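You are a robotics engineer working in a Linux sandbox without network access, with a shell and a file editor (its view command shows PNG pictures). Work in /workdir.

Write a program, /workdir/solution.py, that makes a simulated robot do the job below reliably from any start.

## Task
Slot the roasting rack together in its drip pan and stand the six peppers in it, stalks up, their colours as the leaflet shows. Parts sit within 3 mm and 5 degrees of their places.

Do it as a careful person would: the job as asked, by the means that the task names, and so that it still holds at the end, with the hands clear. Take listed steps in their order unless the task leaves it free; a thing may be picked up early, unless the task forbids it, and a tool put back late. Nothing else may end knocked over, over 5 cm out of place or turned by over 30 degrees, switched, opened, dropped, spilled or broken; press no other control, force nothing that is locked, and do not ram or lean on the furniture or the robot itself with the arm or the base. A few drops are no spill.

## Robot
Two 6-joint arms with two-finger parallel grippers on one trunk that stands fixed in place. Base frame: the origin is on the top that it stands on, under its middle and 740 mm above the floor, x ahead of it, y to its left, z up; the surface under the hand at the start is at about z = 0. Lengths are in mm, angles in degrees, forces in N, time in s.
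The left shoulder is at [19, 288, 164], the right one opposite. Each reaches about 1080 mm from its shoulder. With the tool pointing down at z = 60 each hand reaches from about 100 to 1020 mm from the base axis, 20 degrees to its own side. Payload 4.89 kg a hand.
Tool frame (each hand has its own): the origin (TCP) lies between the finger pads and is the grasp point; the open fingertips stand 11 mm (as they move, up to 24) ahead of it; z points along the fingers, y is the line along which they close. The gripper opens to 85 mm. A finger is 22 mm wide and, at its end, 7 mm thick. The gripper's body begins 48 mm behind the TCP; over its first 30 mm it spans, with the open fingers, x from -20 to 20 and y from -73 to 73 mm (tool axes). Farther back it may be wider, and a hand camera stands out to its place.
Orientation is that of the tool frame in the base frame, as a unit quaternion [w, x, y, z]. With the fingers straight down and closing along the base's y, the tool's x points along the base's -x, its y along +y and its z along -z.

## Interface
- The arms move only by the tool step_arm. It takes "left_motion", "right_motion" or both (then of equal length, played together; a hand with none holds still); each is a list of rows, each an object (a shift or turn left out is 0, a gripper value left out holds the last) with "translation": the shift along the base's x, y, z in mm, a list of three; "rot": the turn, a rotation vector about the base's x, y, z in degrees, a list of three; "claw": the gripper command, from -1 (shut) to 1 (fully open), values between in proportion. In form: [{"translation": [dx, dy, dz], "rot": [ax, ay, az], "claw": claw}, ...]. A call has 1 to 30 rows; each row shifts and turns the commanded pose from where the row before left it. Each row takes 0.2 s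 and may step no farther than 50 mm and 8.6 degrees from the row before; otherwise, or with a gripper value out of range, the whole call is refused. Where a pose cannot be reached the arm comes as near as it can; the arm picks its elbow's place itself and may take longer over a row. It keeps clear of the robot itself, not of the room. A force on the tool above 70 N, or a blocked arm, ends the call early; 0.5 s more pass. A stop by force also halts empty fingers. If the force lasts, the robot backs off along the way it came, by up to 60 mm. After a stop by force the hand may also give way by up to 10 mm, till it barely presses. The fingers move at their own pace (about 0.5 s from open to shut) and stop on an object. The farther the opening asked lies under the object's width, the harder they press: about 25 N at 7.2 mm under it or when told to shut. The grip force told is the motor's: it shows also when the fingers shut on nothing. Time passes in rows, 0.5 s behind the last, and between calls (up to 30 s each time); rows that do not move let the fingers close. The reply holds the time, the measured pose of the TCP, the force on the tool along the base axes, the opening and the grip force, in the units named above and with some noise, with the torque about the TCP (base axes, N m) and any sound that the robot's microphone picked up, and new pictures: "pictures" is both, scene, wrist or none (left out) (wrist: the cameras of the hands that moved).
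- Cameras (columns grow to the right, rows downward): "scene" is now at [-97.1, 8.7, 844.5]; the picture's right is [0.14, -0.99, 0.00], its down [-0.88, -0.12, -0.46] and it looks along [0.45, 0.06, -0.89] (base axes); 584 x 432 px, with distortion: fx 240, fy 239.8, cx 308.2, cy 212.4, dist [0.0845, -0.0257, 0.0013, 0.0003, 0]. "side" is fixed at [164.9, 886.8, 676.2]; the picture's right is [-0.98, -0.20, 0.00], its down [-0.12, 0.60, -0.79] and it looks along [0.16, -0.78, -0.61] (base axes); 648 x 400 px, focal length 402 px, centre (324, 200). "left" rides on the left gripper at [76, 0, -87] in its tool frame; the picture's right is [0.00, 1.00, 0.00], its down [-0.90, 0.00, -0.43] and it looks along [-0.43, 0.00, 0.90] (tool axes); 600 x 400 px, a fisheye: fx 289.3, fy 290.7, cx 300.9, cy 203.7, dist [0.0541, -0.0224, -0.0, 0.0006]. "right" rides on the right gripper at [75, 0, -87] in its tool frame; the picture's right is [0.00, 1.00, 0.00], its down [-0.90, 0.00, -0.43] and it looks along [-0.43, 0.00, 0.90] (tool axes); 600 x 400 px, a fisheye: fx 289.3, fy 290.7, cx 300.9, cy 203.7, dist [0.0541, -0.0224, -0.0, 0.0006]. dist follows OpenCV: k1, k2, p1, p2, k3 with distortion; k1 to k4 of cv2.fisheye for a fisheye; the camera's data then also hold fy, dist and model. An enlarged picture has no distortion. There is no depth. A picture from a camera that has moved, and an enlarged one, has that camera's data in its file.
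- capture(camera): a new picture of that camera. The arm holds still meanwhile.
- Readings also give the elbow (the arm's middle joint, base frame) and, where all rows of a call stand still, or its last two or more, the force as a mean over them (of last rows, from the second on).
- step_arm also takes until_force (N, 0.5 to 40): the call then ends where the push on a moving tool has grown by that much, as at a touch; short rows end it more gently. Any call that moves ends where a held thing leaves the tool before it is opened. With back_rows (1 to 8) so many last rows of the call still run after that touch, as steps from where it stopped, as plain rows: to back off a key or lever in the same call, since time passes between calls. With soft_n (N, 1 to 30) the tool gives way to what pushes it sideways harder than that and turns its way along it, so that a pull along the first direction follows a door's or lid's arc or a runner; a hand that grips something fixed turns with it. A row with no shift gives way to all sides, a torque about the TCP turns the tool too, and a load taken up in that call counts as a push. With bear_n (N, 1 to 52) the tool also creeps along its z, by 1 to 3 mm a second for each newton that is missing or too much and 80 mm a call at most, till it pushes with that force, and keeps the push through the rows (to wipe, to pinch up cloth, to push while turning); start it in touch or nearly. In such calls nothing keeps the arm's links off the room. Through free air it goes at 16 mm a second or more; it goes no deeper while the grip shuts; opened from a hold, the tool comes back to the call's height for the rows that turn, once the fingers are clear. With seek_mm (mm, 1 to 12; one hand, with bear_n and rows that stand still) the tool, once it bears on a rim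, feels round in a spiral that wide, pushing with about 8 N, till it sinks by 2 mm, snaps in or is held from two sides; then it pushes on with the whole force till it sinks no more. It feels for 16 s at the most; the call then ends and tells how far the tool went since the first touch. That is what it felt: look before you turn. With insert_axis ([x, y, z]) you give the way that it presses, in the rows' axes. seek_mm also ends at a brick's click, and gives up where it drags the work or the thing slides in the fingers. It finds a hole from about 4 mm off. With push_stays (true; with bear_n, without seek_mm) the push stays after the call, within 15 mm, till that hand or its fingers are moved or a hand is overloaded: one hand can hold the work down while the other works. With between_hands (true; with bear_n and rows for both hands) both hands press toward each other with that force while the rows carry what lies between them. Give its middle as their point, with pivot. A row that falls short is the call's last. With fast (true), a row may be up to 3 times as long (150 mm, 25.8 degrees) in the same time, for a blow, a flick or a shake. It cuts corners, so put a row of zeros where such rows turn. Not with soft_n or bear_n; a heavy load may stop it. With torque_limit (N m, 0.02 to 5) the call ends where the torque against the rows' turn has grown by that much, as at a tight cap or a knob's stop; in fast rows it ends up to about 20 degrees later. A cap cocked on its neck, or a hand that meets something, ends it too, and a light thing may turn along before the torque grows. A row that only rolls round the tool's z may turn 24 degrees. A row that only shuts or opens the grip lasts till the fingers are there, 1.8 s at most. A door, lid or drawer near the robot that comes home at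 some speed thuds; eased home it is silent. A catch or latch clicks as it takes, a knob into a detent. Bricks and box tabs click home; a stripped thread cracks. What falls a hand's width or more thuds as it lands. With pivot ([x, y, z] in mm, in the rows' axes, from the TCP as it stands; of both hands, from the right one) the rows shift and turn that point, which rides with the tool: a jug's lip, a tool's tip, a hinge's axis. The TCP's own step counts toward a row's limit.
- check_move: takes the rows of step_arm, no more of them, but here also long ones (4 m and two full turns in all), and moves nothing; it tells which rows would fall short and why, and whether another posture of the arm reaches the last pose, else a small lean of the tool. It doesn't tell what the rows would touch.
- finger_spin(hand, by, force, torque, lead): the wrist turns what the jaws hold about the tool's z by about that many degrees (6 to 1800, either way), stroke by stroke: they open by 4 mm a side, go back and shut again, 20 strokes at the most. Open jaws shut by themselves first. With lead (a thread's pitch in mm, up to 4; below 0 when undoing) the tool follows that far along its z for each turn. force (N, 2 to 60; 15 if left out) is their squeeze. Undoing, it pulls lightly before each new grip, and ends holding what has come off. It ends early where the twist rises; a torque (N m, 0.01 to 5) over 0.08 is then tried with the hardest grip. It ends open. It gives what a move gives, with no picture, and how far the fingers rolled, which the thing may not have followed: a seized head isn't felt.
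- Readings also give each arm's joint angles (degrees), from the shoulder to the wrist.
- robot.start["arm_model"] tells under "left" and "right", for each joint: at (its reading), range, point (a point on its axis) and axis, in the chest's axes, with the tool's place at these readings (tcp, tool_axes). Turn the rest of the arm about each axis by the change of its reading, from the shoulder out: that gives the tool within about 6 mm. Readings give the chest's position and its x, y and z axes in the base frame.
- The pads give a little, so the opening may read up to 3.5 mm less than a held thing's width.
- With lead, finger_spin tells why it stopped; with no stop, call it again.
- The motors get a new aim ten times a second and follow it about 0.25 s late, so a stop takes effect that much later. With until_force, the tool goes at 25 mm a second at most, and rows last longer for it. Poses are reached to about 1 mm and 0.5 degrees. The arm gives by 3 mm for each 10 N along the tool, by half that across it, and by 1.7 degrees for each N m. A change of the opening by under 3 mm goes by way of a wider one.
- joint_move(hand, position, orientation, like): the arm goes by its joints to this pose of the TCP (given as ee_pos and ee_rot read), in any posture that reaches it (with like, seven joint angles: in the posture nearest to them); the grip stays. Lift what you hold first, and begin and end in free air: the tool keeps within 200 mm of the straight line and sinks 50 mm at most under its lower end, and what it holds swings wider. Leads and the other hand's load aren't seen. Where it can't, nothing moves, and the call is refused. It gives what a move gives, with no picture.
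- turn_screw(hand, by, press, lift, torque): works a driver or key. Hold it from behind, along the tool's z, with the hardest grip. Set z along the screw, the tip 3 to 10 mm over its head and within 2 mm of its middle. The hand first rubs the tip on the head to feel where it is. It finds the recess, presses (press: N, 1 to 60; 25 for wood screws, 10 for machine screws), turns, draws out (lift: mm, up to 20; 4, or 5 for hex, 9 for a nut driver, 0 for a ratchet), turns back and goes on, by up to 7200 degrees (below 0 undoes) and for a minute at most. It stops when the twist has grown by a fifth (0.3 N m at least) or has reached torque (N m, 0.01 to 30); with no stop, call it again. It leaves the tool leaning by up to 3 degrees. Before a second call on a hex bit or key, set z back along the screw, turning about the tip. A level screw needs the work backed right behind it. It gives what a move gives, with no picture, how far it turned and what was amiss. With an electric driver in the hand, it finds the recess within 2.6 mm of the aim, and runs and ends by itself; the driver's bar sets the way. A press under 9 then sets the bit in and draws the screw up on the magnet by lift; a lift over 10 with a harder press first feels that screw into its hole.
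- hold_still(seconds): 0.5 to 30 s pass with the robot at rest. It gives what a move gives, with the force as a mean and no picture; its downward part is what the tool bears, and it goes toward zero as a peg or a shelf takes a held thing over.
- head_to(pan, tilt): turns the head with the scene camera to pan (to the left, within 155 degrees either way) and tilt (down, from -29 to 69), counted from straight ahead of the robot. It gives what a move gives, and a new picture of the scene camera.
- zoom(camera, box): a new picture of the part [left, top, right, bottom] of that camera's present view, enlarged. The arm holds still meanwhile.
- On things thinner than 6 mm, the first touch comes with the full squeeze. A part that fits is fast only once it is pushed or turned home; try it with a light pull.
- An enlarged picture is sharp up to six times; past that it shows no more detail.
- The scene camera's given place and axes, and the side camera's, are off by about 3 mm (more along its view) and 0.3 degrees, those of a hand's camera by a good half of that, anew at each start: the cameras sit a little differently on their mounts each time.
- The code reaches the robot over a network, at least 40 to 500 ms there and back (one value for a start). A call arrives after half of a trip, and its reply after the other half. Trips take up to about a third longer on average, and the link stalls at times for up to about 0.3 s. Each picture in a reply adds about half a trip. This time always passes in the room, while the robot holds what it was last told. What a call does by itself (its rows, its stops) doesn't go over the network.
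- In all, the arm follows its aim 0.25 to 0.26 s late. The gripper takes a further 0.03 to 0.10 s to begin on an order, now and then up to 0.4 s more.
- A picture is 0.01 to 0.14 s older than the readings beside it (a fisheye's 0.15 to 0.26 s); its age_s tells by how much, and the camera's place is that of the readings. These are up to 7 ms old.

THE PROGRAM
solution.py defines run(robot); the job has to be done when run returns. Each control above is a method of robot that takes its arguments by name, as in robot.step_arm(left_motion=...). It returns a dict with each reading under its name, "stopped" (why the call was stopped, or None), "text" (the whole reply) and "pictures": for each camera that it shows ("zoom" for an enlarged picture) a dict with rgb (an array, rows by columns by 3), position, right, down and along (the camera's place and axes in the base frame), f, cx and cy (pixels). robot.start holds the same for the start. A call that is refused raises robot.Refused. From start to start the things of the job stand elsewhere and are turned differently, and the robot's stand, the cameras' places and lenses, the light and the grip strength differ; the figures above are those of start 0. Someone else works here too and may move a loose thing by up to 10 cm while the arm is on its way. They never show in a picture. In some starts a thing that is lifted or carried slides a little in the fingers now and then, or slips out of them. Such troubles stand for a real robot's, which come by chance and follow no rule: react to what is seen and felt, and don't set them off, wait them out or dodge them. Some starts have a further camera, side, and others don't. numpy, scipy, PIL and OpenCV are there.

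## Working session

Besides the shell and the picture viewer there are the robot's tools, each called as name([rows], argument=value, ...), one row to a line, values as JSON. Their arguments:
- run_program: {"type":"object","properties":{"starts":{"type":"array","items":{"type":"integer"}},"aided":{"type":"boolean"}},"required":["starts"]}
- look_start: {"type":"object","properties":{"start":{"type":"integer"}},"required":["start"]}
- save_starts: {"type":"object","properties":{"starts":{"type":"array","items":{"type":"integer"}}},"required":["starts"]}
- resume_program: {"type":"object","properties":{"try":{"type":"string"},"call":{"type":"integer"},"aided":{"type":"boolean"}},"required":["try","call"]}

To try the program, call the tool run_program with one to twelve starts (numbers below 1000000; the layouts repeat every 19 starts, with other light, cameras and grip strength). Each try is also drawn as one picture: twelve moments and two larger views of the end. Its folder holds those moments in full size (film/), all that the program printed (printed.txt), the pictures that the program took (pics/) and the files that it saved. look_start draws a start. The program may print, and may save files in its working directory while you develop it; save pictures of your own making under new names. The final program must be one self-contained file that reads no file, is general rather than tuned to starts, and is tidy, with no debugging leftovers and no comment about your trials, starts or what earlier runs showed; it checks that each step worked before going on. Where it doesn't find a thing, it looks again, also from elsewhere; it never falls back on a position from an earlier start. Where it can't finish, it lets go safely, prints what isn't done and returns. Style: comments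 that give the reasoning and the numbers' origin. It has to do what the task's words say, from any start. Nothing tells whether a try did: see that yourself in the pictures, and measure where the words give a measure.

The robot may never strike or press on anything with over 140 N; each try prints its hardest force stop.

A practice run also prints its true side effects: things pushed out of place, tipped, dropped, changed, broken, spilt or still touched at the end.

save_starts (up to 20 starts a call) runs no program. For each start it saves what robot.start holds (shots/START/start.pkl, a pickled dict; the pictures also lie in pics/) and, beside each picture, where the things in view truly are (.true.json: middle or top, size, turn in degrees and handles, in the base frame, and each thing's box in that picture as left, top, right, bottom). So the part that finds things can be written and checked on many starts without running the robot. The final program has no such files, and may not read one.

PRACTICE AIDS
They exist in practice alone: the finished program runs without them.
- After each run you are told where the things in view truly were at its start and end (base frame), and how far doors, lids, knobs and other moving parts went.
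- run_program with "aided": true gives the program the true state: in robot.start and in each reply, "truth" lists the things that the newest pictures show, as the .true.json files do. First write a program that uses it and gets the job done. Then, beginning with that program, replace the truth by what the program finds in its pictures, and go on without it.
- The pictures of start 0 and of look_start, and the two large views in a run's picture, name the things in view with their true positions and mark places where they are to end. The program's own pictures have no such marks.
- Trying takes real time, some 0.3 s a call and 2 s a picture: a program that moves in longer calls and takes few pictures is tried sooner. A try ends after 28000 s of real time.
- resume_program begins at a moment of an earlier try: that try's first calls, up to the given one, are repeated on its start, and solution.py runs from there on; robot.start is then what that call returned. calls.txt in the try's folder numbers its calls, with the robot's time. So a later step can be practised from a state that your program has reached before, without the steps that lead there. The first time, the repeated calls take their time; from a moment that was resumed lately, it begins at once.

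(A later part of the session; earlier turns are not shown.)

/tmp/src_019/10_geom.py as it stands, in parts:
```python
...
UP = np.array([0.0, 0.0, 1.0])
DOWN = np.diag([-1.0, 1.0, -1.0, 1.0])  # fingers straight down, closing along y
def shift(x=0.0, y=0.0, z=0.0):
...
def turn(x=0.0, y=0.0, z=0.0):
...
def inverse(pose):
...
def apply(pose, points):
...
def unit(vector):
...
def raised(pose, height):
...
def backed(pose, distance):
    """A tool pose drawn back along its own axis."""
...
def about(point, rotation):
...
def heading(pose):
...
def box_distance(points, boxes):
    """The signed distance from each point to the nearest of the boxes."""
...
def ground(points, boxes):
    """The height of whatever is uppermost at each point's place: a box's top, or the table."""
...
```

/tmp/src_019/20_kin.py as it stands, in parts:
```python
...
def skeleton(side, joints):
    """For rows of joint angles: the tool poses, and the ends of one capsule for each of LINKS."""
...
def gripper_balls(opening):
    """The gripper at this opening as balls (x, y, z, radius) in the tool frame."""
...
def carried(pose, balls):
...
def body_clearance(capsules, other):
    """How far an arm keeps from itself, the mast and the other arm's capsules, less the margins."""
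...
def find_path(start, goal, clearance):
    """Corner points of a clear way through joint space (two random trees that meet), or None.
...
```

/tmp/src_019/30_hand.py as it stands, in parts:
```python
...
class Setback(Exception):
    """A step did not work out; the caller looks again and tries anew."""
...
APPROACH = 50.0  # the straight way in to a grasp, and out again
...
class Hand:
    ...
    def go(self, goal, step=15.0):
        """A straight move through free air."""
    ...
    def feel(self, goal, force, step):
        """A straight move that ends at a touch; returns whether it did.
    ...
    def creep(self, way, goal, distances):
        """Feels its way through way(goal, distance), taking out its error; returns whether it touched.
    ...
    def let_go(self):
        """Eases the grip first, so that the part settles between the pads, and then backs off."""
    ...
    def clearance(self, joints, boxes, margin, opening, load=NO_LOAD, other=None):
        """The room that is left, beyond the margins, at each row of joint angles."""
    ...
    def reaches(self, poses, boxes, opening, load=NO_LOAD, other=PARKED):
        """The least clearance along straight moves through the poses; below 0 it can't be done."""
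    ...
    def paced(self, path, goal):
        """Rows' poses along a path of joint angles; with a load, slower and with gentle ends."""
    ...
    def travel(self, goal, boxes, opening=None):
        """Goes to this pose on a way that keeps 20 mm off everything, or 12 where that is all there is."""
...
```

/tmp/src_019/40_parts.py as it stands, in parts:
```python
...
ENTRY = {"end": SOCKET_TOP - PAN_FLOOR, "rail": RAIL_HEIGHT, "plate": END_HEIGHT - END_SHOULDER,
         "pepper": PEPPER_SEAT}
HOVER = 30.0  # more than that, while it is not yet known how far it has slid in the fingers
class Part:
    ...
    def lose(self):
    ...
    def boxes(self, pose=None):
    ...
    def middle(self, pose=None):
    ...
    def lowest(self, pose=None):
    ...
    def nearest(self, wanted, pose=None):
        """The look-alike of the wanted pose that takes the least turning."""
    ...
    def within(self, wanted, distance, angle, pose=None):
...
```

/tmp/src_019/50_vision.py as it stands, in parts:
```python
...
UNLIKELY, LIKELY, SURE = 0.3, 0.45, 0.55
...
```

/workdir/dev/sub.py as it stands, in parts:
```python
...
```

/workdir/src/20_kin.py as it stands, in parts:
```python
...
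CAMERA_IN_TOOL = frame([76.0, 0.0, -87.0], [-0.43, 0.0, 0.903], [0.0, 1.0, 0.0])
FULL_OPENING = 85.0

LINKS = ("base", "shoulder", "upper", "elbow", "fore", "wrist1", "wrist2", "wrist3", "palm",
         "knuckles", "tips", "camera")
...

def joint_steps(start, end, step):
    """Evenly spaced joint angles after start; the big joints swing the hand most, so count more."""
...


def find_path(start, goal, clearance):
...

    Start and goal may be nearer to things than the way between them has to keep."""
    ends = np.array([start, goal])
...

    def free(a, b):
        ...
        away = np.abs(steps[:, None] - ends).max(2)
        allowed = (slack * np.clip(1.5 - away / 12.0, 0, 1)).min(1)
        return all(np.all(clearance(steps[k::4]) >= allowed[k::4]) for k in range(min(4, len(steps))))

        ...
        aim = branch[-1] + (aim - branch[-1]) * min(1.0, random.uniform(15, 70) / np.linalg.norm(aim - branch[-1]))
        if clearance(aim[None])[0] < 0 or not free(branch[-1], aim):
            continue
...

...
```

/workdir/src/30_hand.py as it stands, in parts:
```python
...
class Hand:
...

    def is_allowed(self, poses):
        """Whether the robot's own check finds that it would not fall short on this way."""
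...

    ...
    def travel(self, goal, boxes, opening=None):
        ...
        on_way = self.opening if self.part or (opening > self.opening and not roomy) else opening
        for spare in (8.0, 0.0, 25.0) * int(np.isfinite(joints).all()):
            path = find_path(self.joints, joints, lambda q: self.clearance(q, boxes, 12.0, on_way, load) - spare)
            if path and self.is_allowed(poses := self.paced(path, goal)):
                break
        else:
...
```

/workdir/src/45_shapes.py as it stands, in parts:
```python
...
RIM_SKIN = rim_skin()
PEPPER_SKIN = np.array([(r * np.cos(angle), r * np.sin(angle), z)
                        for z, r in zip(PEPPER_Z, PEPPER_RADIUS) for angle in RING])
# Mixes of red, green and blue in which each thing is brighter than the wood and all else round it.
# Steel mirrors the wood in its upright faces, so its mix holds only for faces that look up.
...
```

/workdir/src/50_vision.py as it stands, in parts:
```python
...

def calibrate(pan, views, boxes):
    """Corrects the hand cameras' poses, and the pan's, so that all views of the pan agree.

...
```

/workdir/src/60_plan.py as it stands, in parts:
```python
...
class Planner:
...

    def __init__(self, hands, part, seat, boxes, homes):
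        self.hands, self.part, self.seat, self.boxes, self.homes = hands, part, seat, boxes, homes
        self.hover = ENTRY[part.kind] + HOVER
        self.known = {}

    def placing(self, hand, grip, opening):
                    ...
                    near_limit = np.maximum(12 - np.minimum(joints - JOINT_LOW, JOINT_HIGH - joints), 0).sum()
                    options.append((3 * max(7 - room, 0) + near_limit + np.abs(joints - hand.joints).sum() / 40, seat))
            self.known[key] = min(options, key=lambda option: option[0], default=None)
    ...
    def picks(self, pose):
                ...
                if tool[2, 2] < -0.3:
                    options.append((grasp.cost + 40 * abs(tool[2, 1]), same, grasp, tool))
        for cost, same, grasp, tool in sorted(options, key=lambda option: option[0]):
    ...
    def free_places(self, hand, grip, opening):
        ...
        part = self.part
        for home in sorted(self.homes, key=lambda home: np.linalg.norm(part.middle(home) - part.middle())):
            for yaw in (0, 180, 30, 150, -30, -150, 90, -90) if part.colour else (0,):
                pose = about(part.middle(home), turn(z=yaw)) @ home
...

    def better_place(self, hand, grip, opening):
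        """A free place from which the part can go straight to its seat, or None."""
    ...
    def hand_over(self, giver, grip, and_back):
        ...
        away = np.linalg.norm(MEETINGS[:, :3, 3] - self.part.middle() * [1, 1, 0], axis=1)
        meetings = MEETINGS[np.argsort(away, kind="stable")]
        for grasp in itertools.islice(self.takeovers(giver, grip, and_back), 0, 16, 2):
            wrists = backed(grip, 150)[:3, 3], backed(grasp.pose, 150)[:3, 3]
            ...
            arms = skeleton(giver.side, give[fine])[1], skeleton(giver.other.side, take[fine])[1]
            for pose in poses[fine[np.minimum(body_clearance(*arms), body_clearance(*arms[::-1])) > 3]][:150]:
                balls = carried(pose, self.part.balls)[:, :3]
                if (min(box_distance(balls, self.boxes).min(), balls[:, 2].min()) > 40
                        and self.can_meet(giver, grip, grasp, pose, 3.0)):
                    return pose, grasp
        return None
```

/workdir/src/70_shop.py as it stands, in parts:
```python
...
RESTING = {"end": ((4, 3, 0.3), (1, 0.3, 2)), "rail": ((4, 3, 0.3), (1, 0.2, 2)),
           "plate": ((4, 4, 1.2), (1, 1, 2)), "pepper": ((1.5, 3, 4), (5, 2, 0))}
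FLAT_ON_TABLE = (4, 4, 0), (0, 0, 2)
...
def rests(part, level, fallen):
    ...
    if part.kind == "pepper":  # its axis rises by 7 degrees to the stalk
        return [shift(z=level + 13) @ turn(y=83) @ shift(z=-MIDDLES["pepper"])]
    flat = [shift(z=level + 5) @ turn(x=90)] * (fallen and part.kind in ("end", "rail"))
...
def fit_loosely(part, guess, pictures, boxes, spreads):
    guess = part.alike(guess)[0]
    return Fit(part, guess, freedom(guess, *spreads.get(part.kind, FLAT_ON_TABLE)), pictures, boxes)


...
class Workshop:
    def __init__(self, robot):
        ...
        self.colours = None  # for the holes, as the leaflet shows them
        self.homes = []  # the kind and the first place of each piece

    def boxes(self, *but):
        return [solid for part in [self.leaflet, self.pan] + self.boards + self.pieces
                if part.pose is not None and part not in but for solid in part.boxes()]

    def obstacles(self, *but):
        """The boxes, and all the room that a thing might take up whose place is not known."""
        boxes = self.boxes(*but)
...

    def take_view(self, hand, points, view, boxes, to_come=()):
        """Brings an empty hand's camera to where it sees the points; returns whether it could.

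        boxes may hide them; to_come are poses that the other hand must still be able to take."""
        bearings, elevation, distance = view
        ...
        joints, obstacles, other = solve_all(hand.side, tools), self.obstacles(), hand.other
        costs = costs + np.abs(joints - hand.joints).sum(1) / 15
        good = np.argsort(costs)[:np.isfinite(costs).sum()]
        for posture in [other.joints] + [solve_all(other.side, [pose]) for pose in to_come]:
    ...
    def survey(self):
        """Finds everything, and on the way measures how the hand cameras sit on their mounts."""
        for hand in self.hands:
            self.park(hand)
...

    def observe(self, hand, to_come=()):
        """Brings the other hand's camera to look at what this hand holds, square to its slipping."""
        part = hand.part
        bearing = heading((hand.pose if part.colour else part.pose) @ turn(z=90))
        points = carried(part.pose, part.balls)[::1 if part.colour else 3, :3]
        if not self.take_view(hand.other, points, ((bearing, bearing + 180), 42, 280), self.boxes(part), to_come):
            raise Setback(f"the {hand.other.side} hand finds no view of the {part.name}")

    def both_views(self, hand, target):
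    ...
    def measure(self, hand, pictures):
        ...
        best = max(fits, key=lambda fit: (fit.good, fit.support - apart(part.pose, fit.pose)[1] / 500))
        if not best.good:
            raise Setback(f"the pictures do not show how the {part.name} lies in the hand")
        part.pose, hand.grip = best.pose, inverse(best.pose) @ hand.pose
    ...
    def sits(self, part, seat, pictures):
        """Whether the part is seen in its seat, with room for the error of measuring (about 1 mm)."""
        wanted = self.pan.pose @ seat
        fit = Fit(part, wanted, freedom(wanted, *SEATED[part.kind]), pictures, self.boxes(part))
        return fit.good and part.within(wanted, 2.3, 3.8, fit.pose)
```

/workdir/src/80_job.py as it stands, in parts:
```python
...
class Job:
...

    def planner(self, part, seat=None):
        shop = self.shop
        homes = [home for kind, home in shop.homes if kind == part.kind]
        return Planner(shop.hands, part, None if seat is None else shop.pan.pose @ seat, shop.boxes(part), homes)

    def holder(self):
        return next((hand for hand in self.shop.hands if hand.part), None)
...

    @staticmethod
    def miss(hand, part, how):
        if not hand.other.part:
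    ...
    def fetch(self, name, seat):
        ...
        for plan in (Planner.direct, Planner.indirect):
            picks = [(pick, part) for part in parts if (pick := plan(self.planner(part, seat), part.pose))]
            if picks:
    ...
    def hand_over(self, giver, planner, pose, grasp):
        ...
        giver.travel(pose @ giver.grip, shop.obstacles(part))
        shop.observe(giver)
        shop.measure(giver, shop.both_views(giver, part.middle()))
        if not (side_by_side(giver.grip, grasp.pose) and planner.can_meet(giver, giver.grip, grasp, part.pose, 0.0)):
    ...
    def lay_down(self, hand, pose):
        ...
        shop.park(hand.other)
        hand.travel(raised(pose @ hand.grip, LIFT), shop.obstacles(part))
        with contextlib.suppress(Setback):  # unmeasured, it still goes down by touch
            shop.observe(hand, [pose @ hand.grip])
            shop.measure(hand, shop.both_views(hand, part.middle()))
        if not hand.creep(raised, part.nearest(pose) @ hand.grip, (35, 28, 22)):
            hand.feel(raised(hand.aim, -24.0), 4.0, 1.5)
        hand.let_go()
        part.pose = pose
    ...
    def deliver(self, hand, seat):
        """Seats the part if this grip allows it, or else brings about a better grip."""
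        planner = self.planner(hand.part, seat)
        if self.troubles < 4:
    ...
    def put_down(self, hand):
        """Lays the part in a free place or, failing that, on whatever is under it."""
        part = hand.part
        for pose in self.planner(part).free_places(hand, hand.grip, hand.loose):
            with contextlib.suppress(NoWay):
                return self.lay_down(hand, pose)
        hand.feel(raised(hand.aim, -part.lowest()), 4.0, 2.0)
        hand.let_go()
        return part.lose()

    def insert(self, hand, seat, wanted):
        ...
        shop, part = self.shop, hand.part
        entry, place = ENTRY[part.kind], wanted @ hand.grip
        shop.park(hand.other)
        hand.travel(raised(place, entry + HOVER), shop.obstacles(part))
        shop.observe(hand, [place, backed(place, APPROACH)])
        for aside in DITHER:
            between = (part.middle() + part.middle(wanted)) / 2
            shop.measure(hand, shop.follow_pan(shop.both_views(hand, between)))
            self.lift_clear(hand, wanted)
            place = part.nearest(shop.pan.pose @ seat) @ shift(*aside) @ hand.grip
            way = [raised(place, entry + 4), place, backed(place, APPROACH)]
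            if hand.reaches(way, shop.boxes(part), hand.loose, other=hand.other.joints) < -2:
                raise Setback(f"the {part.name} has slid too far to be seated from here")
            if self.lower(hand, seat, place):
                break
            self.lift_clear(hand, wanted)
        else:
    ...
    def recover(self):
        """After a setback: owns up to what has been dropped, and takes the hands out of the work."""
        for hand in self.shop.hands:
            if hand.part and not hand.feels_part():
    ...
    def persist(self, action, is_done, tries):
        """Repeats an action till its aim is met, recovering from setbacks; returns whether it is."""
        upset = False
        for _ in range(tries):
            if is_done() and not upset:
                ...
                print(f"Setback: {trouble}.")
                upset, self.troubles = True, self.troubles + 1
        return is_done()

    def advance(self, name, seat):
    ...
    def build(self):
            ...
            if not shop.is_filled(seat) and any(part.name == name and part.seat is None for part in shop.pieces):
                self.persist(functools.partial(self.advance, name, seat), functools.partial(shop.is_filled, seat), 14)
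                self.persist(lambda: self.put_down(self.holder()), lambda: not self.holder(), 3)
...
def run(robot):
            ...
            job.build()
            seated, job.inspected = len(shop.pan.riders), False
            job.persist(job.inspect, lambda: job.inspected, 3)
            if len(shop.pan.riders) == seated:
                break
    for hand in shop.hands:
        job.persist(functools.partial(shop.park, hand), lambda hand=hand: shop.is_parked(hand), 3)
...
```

```bash
cd /workdir && python3 - <<'E'
exec(open('dev/sub.py').read())
# ---- shapes
sub(SH,'''PEPPER_SKIN = np.array([(r * np.cos(angle), r * np.sin(angle), z)
                        for z, r in zip(PEPPER_Z, PEPPER_RADIUS) for angle in RING])
''','''# At its glossy rim a pepper mirrors what is round it, and so looks 0.25 mm slimmer than it is.
PEPPER_SKIN = np.array([(r * np.cos(angle), r * np.sin(angle), z)
                        for z, r in zip(PEPPER_Z, PEPPER_RADIUS - 0.25) for angle in RING])
''')
# ---- kinematics
sub(K,'''def joint_steps(start, end, step):''','''def swing_clearance(poses, load, boxes):
    """How far a load would keep off things if it pivoted between the pads, less 8 mm.

    A jolt can turn a pinched sheet by some 35 degrees, which lowers a rail's end by 65 mm."""
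    lever = np.hypot(load[:, 0], load[:, 2] - PAD_MIDDLE)
    far = load[lever >= 0.6 * lever.max(), :3][::2]
    swung = np.vstack([apply(about(PAD_MIDDLE * UP, turn(y=angle)), far) for angle in (-36, -18, 18, 36)])
    points = np.einsum("nij,mj->nmi", poses[:, :3, :3], swung) + poses[:, None, :3, 3]
    return np.minimum(box_distance(points, boxes), points[..., 2]).min(1) - 8


def joint_steps(start, end, step):''')
sub(K,'''FULL_OPENING = 85.0
''','''FULL_OPENING = 85.0
PAD_MIDDLE = 14.0  # of what the shut fingers hold, along the tool's z
''')
sub(K,'''    Start and goal may be nearer to things than the way between them has to keep."""''','''    clearance gives a row of distances, none of which may fall below 0, for each row of angles.
    Start and goal may be nearer to things than the way between them has to keep."""''')
sub(K,'''        allowed = (slack * np.clip(1.5 - away / 12.0, 0, 1)).min(1)
''','''        allowed = (slack * np.clip(1.5 - away / 12.0, 0, 1)[..., None]).min(1)
''')
sub(K,'''if clearance(aim[None])[0] < 0 or''','''if clearance(aim[None]).min() < 0 or''')
# ---- hand
sub(H,'''        for spare in (8.0, 0.0, 25.0) * int(np.isfinite(joints).all()):
            path = find_path(self.joints, joints, lambda q: self.clearance(q, boxes, 12.0, on_way, load) - spare)
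            if path and self.is_allowed(poses := self.paced(path, goal)):
''','''
        def room(spare, may_swing, angles):
            plain = self.clearance(angles, boxes, 12.0, on_way, load) - spare
            if not may_swing:
                return plain[:, None]
            return np.column_stack([plain, swing_clearance(skeleton(self.side, angles)[0], load, boxes)])

        # The widest margin comes last: it is for when the robot's own check objects to the others.
        demands = [(8.0, True)] * bool(self.part) + [(8.0, False), (0.0, False), (25.0, False)]
        for demand in demands * int(np.isfinite(joints).all()):
            path = find_path(self.joints, joints, functools.partial(room, *demand))
            if path and self.is_allowed(poses := self.paced(path, goal)):
''')
sub(H,'''    def is_allowed(self, poses):''','''    def hover(self, low, boxes):
        """The tool's pose raised, as far as the arm can, till the load has room to swing."""
        pose = low
        while swing_clearance(pose[None], self.load, boxes)[0] < 2:
            if self.reaches([raised(pose, 10.0)], boxes, self.opening, self.load) < 8:
                break
            pose = raised(pose, 10.0)
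        return pose

    def is_allowed(self, poses):''')
# ---- vision
sub(V,'''def calibrate(pan, views, boxes):''','''def refit_along(part, fit, pictures, boxes):
    """A rail's long edges fit wherever it lies along them, so its ends get a search of their own."""
    if part.kind != "rail":
        return fit
    again = Fit(part, fit.pose, freedom(fit.pose, (14, 0.2, 0.3), (0.2, 0.2, 0.1)), pictures, boxes)
    return again if again.support > fit.support + 0.02 else fit


def calibrate(pan, views, boxes):''')
# ---- shop
sub(S,'''"pepper": ((1.5, 3, 4), (5, 2, 0))}''','''"pepper": ((0.6, 3, 3), (5, 1, 0))}''')
sub(S,'''shift(z=level + 13) @ turn(y=83)''','''shift(z=level + 14) @ turn(y=83)''')
sub(S,'''    return Fit(part, guess, freedom(guess, *spreads.get(part.kind, FLAT_ON_TABLE)), pictures, boxes)
''','''    fit = Fit(part, guess, freedom(guess, *spreads.get(part.kind, FLAT_ON_TABLE)), pictures, boxes)
    return refit_along(part, fit, pictures, boxes) if fit.support > UNLIKELY else fit
''')
sub(S,'''        self.homes = []  # the kind and the first place of each piece
''','''        self.homes = []  # the kind and the first place of each piece
        self.setbacks = 0  # in the present step
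        self.random = np.random.default_rng(0)

    def jitter(self, count=None):
        """Random extra costs that grow as setbacks repeat, so that the same way is not tried again."""
        return self.random.uniform(0, 10 * np.clip(self.setbacks - 1, 0, 4), count)
''')
sub(S,'''    def take_view(self, hand, points, view, boxes, to_come=()):
        """Brings an empty hand's camera to where it sees the points; returns whether it could.

        boxes may hide them; to_come are poses that the other hand must still be able to take."""''','''    def take_view(self, hand, points, view, boxes, to_come=(), faces=()):
        """Brings an empty hand's camera to where it sees the points; returns whether it could.

        boxes may hide them; to_come are poses that the other hand must still be able to take;
        faces are the normals of planes that should not be seen edge-on."""''')
sub(S,'''        costs = costs + np.abs(joints - hand.joints).sum(1) / 15
''','''        costs = costs + np.abs(joints - hand.joints).sum(1) / 15 + self.jitter(len(costs))
        for normal in faces:
            costs += 200 * np.maximum(0.45 - np.abs(unit(cameras[:, :3, 3] - points.mean(0)) @ normal), 0)
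''')
sub(S,'''    def observe(self, hand, to_come=()):
        """Brings the other hand's camera to look at what this hand holds, square to its slipping."""
        part = hand.part
        bearing = heading((hand.pose if part.colour else part.pose) @ turn(z=90))
        points = carried(part.pose, part.balls)[::1 if part.colour else 3, :3]
        if not self.take_view(hand.other, points, ((bearing, bearing + 180), 42, 280), self.boxes(part), to_come):
            raise Setback(f"the {hand.other.side} hand finds no view of the {part.name}")
''','''    def observe(self, hand, tool, to_come=()):
        """Brings the other hand's camera to look at the held part, as it will be at this tool pose.

        It looks square to the part's slipping, if it can get there. Returns whether it has a view."""
        part, pose = hand.part, tool @ inverse(hand.grip)
        bearing = heading((tool if part.colour else pose) @ turn(z=90))
        points = carried(pose, part.balls)[::1 if part.colour else 3, :3]
        faces = [tool[:3, 1]] + [pose[:3, 1]] * (not part.colour)
        view = (bearing, bearing + 180), 42, 280
        return self.take_view(hand.other, points, view, self.boxes(part), [tool, *to_come], faces)
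''')
sub(S,'''        if not best.good:
            raise Setback(f"the pictures do not show''','''        best = refit_along(part, best, pictures, self.boxes(part))
        if not best.good:
            raise Setback(f"the pictures do not show''')
sub(S,'''with room for the error of measuring (about 1 mm)."""''','''with room for the errors of measuring.

        These are about 0.6 mm and 1 degree; and a pepper's lean shows a quarter less than it is."""''')
sub(S,"part.within(wanted, 2.3, 3.8, fit.pose)","part.within(wanted, 2.3, 3.2, fit.pose)")
# ---- planner
sub(P,'''    def __init__(self, hands, part, seat, boxes, homes):
        self.hands, self.part, self.seat, self.boxes, self.homes = hands, part, seat, boxes, homes
''','''    def __init__(self, shop, part, seat=None):
        self.shop, self.part, self.boxes = shop, part, shop.boxes(part)
        self.seat = None if seat is None else shop.pan.pose @ seat
''')
sub(P,'''options.append((3 * max(7 - room, 0) + near_limit + np.abs(joints - hand.joints).sum() / 40, seat))''',
'''cost = 3 * max(7 - room, 0) + near_limit + np.abs(joints - hand.joints).sum() / 40
                    options.append((cost + self.shop.jitter(), seat))''')
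sub(P,"options.append((grasp.cost + 40 * abs(tool[2, 1]), same, grasp, tool))","options.append((grasp.cost + 40 * abs(tool[2, 1]) + self.shop.jitter(), same, grasp, tool))")
sub(P,"for hand in self.hands:","for hand in self.shop.hands:")
sub(P,'''        for home in sorted(self.homes, key=lambda home: np.linalg.norm(part.middle(home) - part.middle())):
''','''        homes = [home for kind, home in self.shop.homes if kind == part.kind]
        for home in sorted(homes, key=lambda home: np.linalg.norm(part.middle(home) - part.middle())):
''')
sub(P,'''    def better_place(self, hand, grip, opening):''','''    def any_places(self, hand):
        """The poses in which the hand, fingers down, can rest the part on the boards; lowest first."""
        tools = []
        for (_, home), yaw in itertools.product(self.shop.homes, range(0, 360, 45)):
            tool = shift(*home[:2, 3]) @ turn(z=yaw) @ DOWN
            balls = carried(tool, np.vstack([hand.load, gripper_balls(round(hand.loose))]))
            tools.append(raised(tool, (ground(balls[:, :3], self.boxes) - balls[:, 2] + balls[:, 3]).max() + 2))
        for tool in sorted(tools, key=lambda tool: tool[2, 3]):
            if hand.reaches([raised(tool, LIFT), tool], self.boxes, hand.loose) > 0:
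                yield tool @ inverse(hand.grip)

    def better_place(self, hand, grip, opening):''')
sub(P,'''        meetings = MEETINGS[np.argsort(away, kind="stable")]
''','''        meetings = MEETINGS[np.argsort(away + 5 * self.shop.jitter(len(away)), kind="stable")]
        load = carried(inverse(grip), self.part.balls)
''')
sub(P,'''            for pose in poses[fine[np.minimum(body_clearance(*arms), body_clearance(*arms[::-1])) > 3]][:150]:
                balls = carried(pose, self.part.balls)[:, :3]
                if (min(box_distance(balls, self.boxes).min(), balls[:, 2].min()) > 40
''','''            for pose in poses[fine[np.minimum(body_clearance(*arms), body_clearance(*arms[::-1])) > 3]][:150]:
                balls = carried(pose, self.part.balls)[:, :3]
                if (min(box_distance(balls, self.boxes).min(), balls[:, 2].min()) > 40
                        and swing_clearance((pose @ grip)[None], load, self.boxes)[0] > 0
''')
# ---- job
sub(J,'''    def planner(self, part, seat=None):
        shop = self.shop
        homes = [home for kind, home in shop.homes if kind == part.kind]
        return Planner(shop.hands, part, None if seat is None else shop.pan.pose @ seat, shop.boxes(part), homes)

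''','')
sub(J,"plan(self.planner(part, seat), part.pose)","plan(Planner(shop, part, seat), part.pose)")
sub(J,'''        shop.observe(giver)
''','''        shop.observe(giver, giver.aim)  # with no view of its own, the taker's last look has to do
''')
sub(J,'''        hand.travel(raised(pose @ hand.grip, LIFT), shop.obstacles(part))
        with contextlib.suppress(Setback):  # unmeasured, it still goes down by touch
            shop.observe(hand, [pose @ hand.grip])
            shop.measure(hand, shop.both_views(hand, part.middle()))
        if not hand.creep(raised, part.nearest(pose) @ hand.grip, (35, 28, 22)):
            hand.feel(raised(hand.aim, -24.0), 4.0, 1.5)
''','''        place, obstacles = pose @ hand.grip, shop.obstacles(part)
        hand.travel(hand.hover(raised(place, LIFT), obstacles), obstacles)
        shop.observe(hand, hand.aim, [place])
        with contextlib.suppress(Setback):  # unmeasured, it still goes down by touch
            shop.measure(hand, shop.both_views(hand, part.middle()))
        exact = part.nearest(pose) @ hand.grip
        if hand.reaches([raised(exact, LIFT), exact], shop.boxes(part), hand.loose, other=hand.other.joints) > -2:
            place = exact
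        if not hand.creep(raised, place, (LIFT, 35, 28, 22)):
            hand.feel(raised(hand.aim, -24.0), 4.0, 1.5)
''')
sub(J,"planner = self.planner(hand.part, seat)","planner = Planner(self.shop, hand.part, seat)")
sub(J,'''        """Lays the part in a free place or, failing that, on whatever is under it."""
        part = hand.part
        for pose in self.planner(part).free_places(hand, hand.grip, hand.loose):
            with contextlib.suppress(NoWay):
                return self.lay_down(hand, pose)
        hand.feel(raised(hand.aim, -part.lowest()), 4.0, 2.0)
        hand.let_go()
        return part.lose()
''','''        """Lays the part where such a part lay before or, failing that, anywhere on the boards."""
        part, planner = hand.part, Planner(self.shop, hand.part)
        for pose in itertools.chain(planner.free_places(hand, hand.grip, hand.loose), planner.any_places(hand)):
            with contextlib.suppress(NoWay):
                self.lay_down(hand, pose)
                part.lose()  # it may have fallen over
                return
        raise Setback(f"there is no place to put the {part.name} down")
''')
sub(J,'''        entry, place = ENTRY[part.kind], wanted @ hand.grip
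        shop.park(hand.other)
        hand.travel(raised(place, entry + HOVER), shop.obstacles(part))
        shop.observe(hand, [place, backed(place, APPROACH)])
        for aside in DITHER:
            between = (part.middle() + part.middle(wanted)) / 2
            shop.measure(hand, shop.follow_pan(shop.both_views(hand, between)))
            self.lift_clear(hand, wanted)
            place = part.nearest(shop.pan.pose @ seat) @ shift(*aside) @ hand.grip
            way = [raised(place, entry + 4), place, backed(place, APPROACH)]
            if hand.reaches(way, shop.boxes(part), hand.loose, other=hand.other.joints) < -2:
                raise Setback(f"the {part.name} has slid too far to be seated from here")
            if self.lower(hand, seat, place):
                break
''','''        place, low = wanted @ hand.grip, ENTRY[part.kind] + HOVER
        shop.park(hand.other)
        hand.travel(hand.hover(raised(place, low), shop.obstacles(part)), shop.obstacles(part))
        if not shop.observe(hand, raised(place, low), [place, backed(place, APPROACH)]):
            raise Setback(f"the {hand.other.side} hand finds no view of the {part.name}")
        if self.height(part, seat) > low + 15:
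            hand.go(raised(self.take_aim(hand, seat), low), 7.0)
        for aside in DITHER:
            if self.lower(hand, seat, self.take_aim(hand, seat, aside)):
                break
''')
sub(J,'''    @staticmethod
    def lift_clear(''','''    def take_aim(self, hand, seat, aside=(0, 0)):
        """Measures the part against the pan; returns the tool's pose with the part in its seat."""
        shop, part = self.shop, hand.part
        between = (part.middle() + part.middle(shop.pan.pose @ seat)) / 2
        shop.measure(hand, shop.follow_pan(shop.both_views(hand, between)))
        wanted = part.nearest(shop.pan.pose @ seat)
        self.lift_clear(hand, wanted)
        place = wanted @ shift(*aside) @ hand.grip
        way = [raised(place, ENTRY[part.kind] + HOVER), place, backed(place, APPROACH)]
        if hand.reaches(way, shop.boxes(part), hand.loose, other=hand.other.joints) < -2:
            raise Setback(f"the {part.name} has slid too far to be seated from here")
        return place

    @staticmethod
    def lift_clear(''')
sub(J,'''        upset = False
        for _ in range(tries):''','''        upset, self.shop.setbacks = False, 0
        for _ in range(tries):''')
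sub(J,'''                upset, self.troubles = True, self.troubles + 1
''','''                upset, self.troubles = True, self.troubles + 1
                self.shop.setbacks += 1
''')
sub(J,"functools.partial(shop.is_filled, seat), 14)","functools.partial(shop.is_filled, seat), 20)")
sub(J,'''            seated, job.inspected = len(shop.pan.riders), False
            job.persist(job.inspect, lambda: job.inspected, 3)
            if len(shop.pan.riders) == seated:
                break
''','''            job.inspected = False
            job.persist(job.inspect, lambda: job.inspected, 3)
            if all(part.seat is not None for part in shop.pieces):
                break
''')
E
cat dev/t_plan.py | head -60
```

```text
exec(open('/workdir/dev/vis.py').read())
class FR:
    def __init__(s,k): s.start=pickle.load(open(f'/workdir/shots/{k}/start.pkl','rb'))
def world(k):
    T={(t['name'],tuple(t['centre'])):t for f in glob.glob(f'/workdir/shots/{k}/pics/*.true.json') for t in json.load(open(f))['things']}
    P=true_parts(dict(truth=T.values())); of=lambda k:[p for p in P if p.kind==k]
    if not of('pepper board'): P.append(mk('pepper board',max(of('end'),key=lambda p:p.pose[1,3]).pose@shift(0,-115,-10)@turn(z=-90)))
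    if not of('rack board'): P.append(mk('rack board',min(of('rail'),key=lambda p:p.pose[0,3]).pose@shift(0,100,-10)))
    r=FR(k); H=[Hand(r,s) for s in('left','right')]; H[0].other,H[1].other=H[1],H[0]
    for h in H: h.joints=PARKED
    for p in P: p.home=p.pose
    return P,H
if __name__=='__main__' and sys.argv[0].endswith('t_plan.py'):
  for k in map(int,sys.argv[2:]):
    P,H=world(k); pan=[p for p in P if p.kind=='pan'][0]; o=[]; done=[]; sg=int(sys.argv[1])
    steps=[('end',None,shift(x,0,5)@turn(z=90)) for x in(-95,95)]+[('rail',None,shift(0,sg*y,33)) for y in(54,-54)]+[('plate',None,shift(0,0,65))]
    C='green yellow red red yellow green'.split(); steps+=[('pepper',C[i],shift(*HOLES[i],68-PEPPER_SEAT)) for i in(1,4,0,2,3,5)]
    for kind,col,seat in steps:
        t=time.time(); opts=[]; seat=pan.pose@seat; cand=[p for p in P if p.kind==kind and p.colour==col and p not in done]
        PL={p:Planner(H,p,seat,[b for q in P if q is not p for b in q.boxes()],[q.home for q in P if q.kind==kind]) for p in cand}
        opts=[(pk,p) for p in cand for pk in [PL[p].direct(p.pose)] if pk]; ind=not opts
        opts=opts or [(pk,p) for p in cand for pk in [PL[p].indirect(p.pose)] if pk]
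        if not opts: o.append('NONE'); p=cand[0]
        else:
            pk,p=min(opts,key=lambda a:a[0].cost); G=pk.grasp.pose
            s='%s%d'%(pk.hand.side[0],pk.cost)+('(%d,%d)'%(apply(G,[0,0,14])[0],np.degrees(np.arcsin(G[0,2]))) if kind=='rail' else '')
            if ind and kind=='pepper': b=PL[p].better_place(pk.hand,G,39); s+='>%s/%d'%((p.middle(b)-p.middle())[:2].round(),np.degrees(np.arccos(b[:3,2]@p.pose[:3,2])))
            elif ind:
                m=PL[p].hand_over(pk.hand,G,False); s+='>'+('%s@%s'%(int(apply(m[1].pose,[0,0,14])[0]),p.middle(m[0]).round()) if m else 'back')
            o.append(s+('[%.0fs]'%(time.time()-t) if time.time()-t>2 else ''))
        p.pose=seat; done.append(p)
    print(k,*o,flush=True)
```

```bash
cd /workdir; ls; wc -l src/*.py; ls dev; cat dev/build.sh; cat dev/wrap.py
```

```text
all.txt
dev
pics
runs
shots
solution.py
src
start0
   141 src/10_geom.py
   258 src/20_kin.py
   213 src/30_hand.py
   119 src/40_parts.py
   147 src/45_shapes.py
   272 src/50_vision.py
   111 src/55_search.py
   234 src/60_plan.py
   345 src/70_shop.py
   288 src/80_job.py
  2128 total
aid1.py
aid2.py
base0.py
build.sh
ev.py
fake.py
fitself.py
jumps.py
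kin0.py
look1.py
mont.py
mounts.pkl
mv.py
probe2.py
rect.py
rp.py
show.py
sub.py
sum.sh
t1.py
t10.py
t2.py
t3.py
t4.py
t5.py
t6.py
t7.py
t8.py
t9.py
t_kin.py
t_pep.py
t_plan.py
t_rail.py
t_reach.py
truth.py
vis.py
wrap.py
#!/bin/bash
# build.sh [run call]  -> solution.py with the logging wrapper (and a saved state to resume from)
cd /workdir; cat src/[0-9]*.py dev/wrap.py > solution.py
if [ -n "$1" ]; then python3 - "$1" "$2" <<'P'
import pickle,sys,glob,base64
L=pickle.load(open(glob.glob(f'/workdir/runs/{sys.argv[1]}*/log.pkl')[0],'rb'))
st=[s for s in L['states'] if s['call']<=int(sys.argv[2])][-1]; print('resume at call',st['call'])
open('/workdir/solution.py','a').write("import base64\nRESUME=pickle.loads(base64.b64decode(%r))\n"%base64.b64encode(pickle.dumps(dict(state=st))))
P
fi
python3 -c "exec(open('/workdir/solution.py').read())"


# ======== development wrapper: logs only ========
import pickle,time,traceback,os,sys
np.set_printoptions(precision=1,suppress=True,linewidth=200,floatmode='fixed')
class D:
    out=None; t=0; calls=0; truth=[]; pics=[]; fits=[]; states=[]; cpu0=0; known={}; moves=[]; limit=1100; setbacks=0
def print(*a): D.setbacks+=str(a[0]).startswith('Setback')+3*('nowhere' in str(a[0])); D.out.write('%5.0f #%d '%(D.t,D.calls)+' '.join(map(str,a))+'\n'); D.out.flush()
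NAMES={'pan':'drip pan','end':'rack end','rail':'rack rail','plate':'holed plate','leaflet':'roasting rack leaflet'}
CEN=dict(end=(0,0,41),rail=(0,0,16),plate=(0,0,14),pepper=(0,0,47.5),pan=(0,0,12.5),leaflet=(0,96,133))
def terr(part,pose,truth=None):
    c=apply(pose,CEN.get(part.kind,(0,0,11.5))); T=[t for t in (truth or D.truth) if t['name']==NAMES.get(part.kind,part.name)]
    if not T: return 'at %s'%c
    t=min(T,key=lambda t:np.linalg.norm(t['centre']-c)); e=c-t['centre']
    y=(heading(pose)-t['yaw']+90)%180-90 if not part.colour else (np.degrees(np.arctan2(pose[1,2],pose[0,2]))-t['yaw']+180)%360-180 if t['tilt']>30 else 0
    return '%serr%s yaw%.1f lean%.1f/%d'%('!!' if np.linalg.norm(e)>2.5 else '',e,y,lean(pose),t['tilt'])
class Proxy:
    def __init__(s,r): s.r=r; s.start=r.start; s.Refused=r.Refused
    def __getattr__(s,n):
        def f(**k):
            if D.calls>D.limit or D.setbacks>14: D.limit=1e9; D.setbacks=-1e9; raise KeyError('abort')
            D.calls+=1; r=getattr(s.r,n)(**k); D.t=r.get('time_s',D.t); D.last=r
            if n=='step_arm':
                side='left' if 'left_motion' in k else 'right'
                D.moves.append((D.calls,D.t,side,len(k[side+'_motion']),k.get('until_force'),r[side+'_ee_pos'],r[side+'_width'],r[side+'_wrist_force'],r['stopped'],r['left_joint angles'],r['right_joint angles']))
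                if r['stopped'] and 'until_force' not in k: print('   STOP',r['stopped'][:160],r[side+'_ee_pos'],r[side+'_wrist_force'])
                snd=[l for l in r['text'].split('\n') if 'sound' in l.lower() or 'thud' in l.lower()]
                if snd: print('   SOUND',snd[0][:120])
            elif n=='check_move':
                if 'every row' not in r['text']: print('   CHECK',r['text'][:200])
            elif r.get('truth'): D.truth=r['truth']
            return r
        return f
def wrap(cls,name,after=None,before=None):
    f=getattr(cls,name)
    def g(*a,**k):
        b=before(*a,**k) if before else None
        r=f(*a,**k)
        if after: after(r,b,*a,**k)
        return r
    setattr(cls,name,g)
def _photo(r,b,s,hand=None,target=None):
    r.id=len(D.pics); r.truth=D.last.get('truth') or []
    D.pics.append(dict(call=D.calls,t=D.t,cam='zoom' if target is not None else hand.side if hand else 'scene',side=hand.side if hand else 'scene',balls=r.robot_balls.astype('f4'),mount=hand.mount if hand else None,truth=r.truth))
wrap(Workshop,'photograph',_photo)
def _fit(r,b,s,part,guess,free,pictures,boxes):
    s.no=len(D.fits); s.truth=[t for p in pictures for t in p.truth]; D.fit=s
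    D.fits.append(dict(call=D.calls,kind=part.kind,colour=part.colour,riders=[(q.kind,q.colour,q.seat) for q in part.riders],guess=guess,free=free,pics=[(p.id,p.pose,p.slack) for p in pictures],boxes=boxes,pose=s.pose,support=s.support,seen=s.seen,by=sys._getframe(2).f_code.co_name+'<'+sys._getframe(3).f_code.co_name))
    by=D.fits[-1]['by']
    if by.split('<')[0] in('sits',) or by.endswith('<take') or (by.endswith('<follow_pan') and (s.support<.52 or not part.within(s.pose,1,.5))) or (by.endswith('<locate') and s.support>.3):
        who=by.replace('fit_loosely<','').split('<')[0]
        print('     fit%d %s %s s%.2f n%d moved%s %s'%(s.no,who,part.name,s.support,s.seen,part.middle(s.pose)-part.middle(guess),terr(part,s.pose,s.truth)))
wrap(Fit,'__init__',_fit)
_measure=Workshop.measure
def measure(s,h,pictures):
    n=len(D.fits); old=h.part.pose
    try: _measure(s,h,pictures)
    finally:
        k=max(range(n,len(D.fits)),key=lambda k:D.fits[k]['support']); f=D.fits[k]; p=h.part
        print('     fit%d(%d) measure %s s%.2f n%d moved%s %.1fdeg %s'%(k,len(D.fits)-n,p.name,f['support'],f['seen'],p.middle(f['pose'])-p.middle(old),apart(old,p.nearest(f['pose'],old))[1],terr(p,f['pose'],[t for q in pictures for t in q.truth])))
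Workshop.measure=measure
wrap(Hand,'creep',lambda r,b,h,way,goal,ds:print('     creep',r,*difference(way(goal,ds[-1]),h.pose)))
def _found(r,b,s,parts,pictures,level):
    for p in parts:
        f=[f for f in D.fits[b:] if f['pose'] is p.pose]
        print('  found',p.name,'s%.2f n%d'%(f[0]['support'],f[0]['seen']) if f else '',terr(p,p.pose,[t for q in pictures for t in q.truth]) if p.pose is not None else 'NONE !!')
wrap(Workshop,'find',_found,lambda *a:len(D.fits))
wrap(Workshop,'find_boards',lambda r,b,s,pics:[print('  board',p.name,terr(p,p.pose,[t for q in pics for t in q.truth]) if p.pose is not None else None) for p in s.boards])
wrap(Workshop,'read_leaflet',lambda r,b,s:print('  colours',r))
wrap(Workshop,'locate',lambda r,b,s,p:print('  located',p.name,r,terr(p,p.pose) if r else ''),lambda s,p:print('  locate',p.name))
wrap(Workshop,'take_view',lambda r,b,s,h,p,v,*a:r or print('  NO VIEW',h.side,p.mean(0),v))
_cal=calibrate
def calibrate(pan,views,boxes):
    r=_cal(pan,views,boxes); print('  calibrated',r[1],[len(v) for v in views],terr(pan,pan.pose)); return r
wrap(Job,'take',lambda r,b,s,h,p,pose,g:print('   gripped w=%.1f'%h.opening),lambda s,h,p,pose,g:print(' take',p.name,h.side,'cost %.0f'%g.cost,'at',p.middle(),'tip',apply(g.pose,[0,0,22]),'dir',g.pose[:3,2]*10,'touch'*int(g.by_touch),'cpu %.0f'%time.process_time()))
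for n in('insert','hand_over','lay_down','put_down'): wrap(Job,n,None,lambda s,h,*a,n=n:print(' '+n,h.side,h.part.name))
wrap(Job,'lower',lambda r,b,s,h,seat,place:print('   lower',r,'height %.1f w=%.1f'%(s.height(h.part,seat),h.opening)))
wrap(Hand,'feel',lambda r,b,h,goal,force,step:r and print('     touch f%.0f short %.1f'%(force,apart(h.pose,goal)[0]),D.last[h.side+'_wrist_force']))
wrap(Job,'accept',lambda r,b,s,p,seat,pics:print(' ==> accept',p.name,r))
def snapshot(job):
    s=job.shop; A=[s.leaflet,s.pan]+s.boards+s.pieces
    seat=lambda p:None if p.seat is None else [q is p.seat for q in SEATS[p.kind]].index(True)
    D.states.append(dict(call=D.calls,t=D.t,parts=[(p.kind,p.colour,p.pose,p.last_seen,seat(p)) for p in A],colours=s.colours,homes=s.homes,hands=[(h.mount,A.index(h.part) if h.part else None,h.grip,h.aim) for h in s.hands]))
wrap(Job,'advance',None,lambda s,*a:snapshot(s))
wrap(Job,'inspect',None,lambda s,*a:(snapshot(s),print(' inspect')))
RESUME=None
def restore(job,st):
    s=job.shop; s.pieces=[Part(k,c) for k,c,*_ in st['parts'][4:]]; A=[s.leaflet,s.pan]+s.boards+s.pieces
    for p,(k,c,pose,last,seat) in zip(A,st['parts']):
        p.pose,p.last_seen=pose,last
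        if seat is not None: p.seat=SEATS[k][seat]; s.pan.riders.append(p)
    s.colours,s.homes=st['colours'],st['homes']
    for h,(m,i,g,aim) in zip(s.hands,st['hands']): h.mount,h.part,h.grip,h.aim=m,None if i is None else A[i],g,aim
if_resume=lambda r,b,job,robot:RESUME and restore(job,RESUME['state'])
wrap(Job,'__init__',if_resume)
_run=run
def run(robot):
    D.out=open('log.txt','w'); P=Proxy(robot)
    if RESUME:
        D.calls=RESUME['state']['call']; P.start=dict(P.hold_still(seconds=0.5)); P.start['pictures']={c:P.capture(camera=c)['pictures'][c] for c in('scene','left','right')}
    try:
        _run(P)
        T=P.capture(camera='scene').get('truth') or []
        pan=[t for t in T if t['name']=='drip pan']
        if pan:
            F=inverse(shift(*pan[0]['centre'][:2])@turn(z=pan[0]['yaw']))
            print('FINAL',*['%s%s/%d'%(t['name'].replace('rack ','')[:4],apply(F,t['centre']).round().astype(int),t['tilt']) for t in T if t['name'].endswith(('pepper','end','rail','plate'))])
    except Exception: print('CRASH',traceback.format_exc())
    finally:
        print('cpu %.0f'%time.process_time()); pickle.dump(dict(pics=D.pics,fits=D.fits,states=D.states,moves=D.moves),open('log.pkl','wb'))
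```

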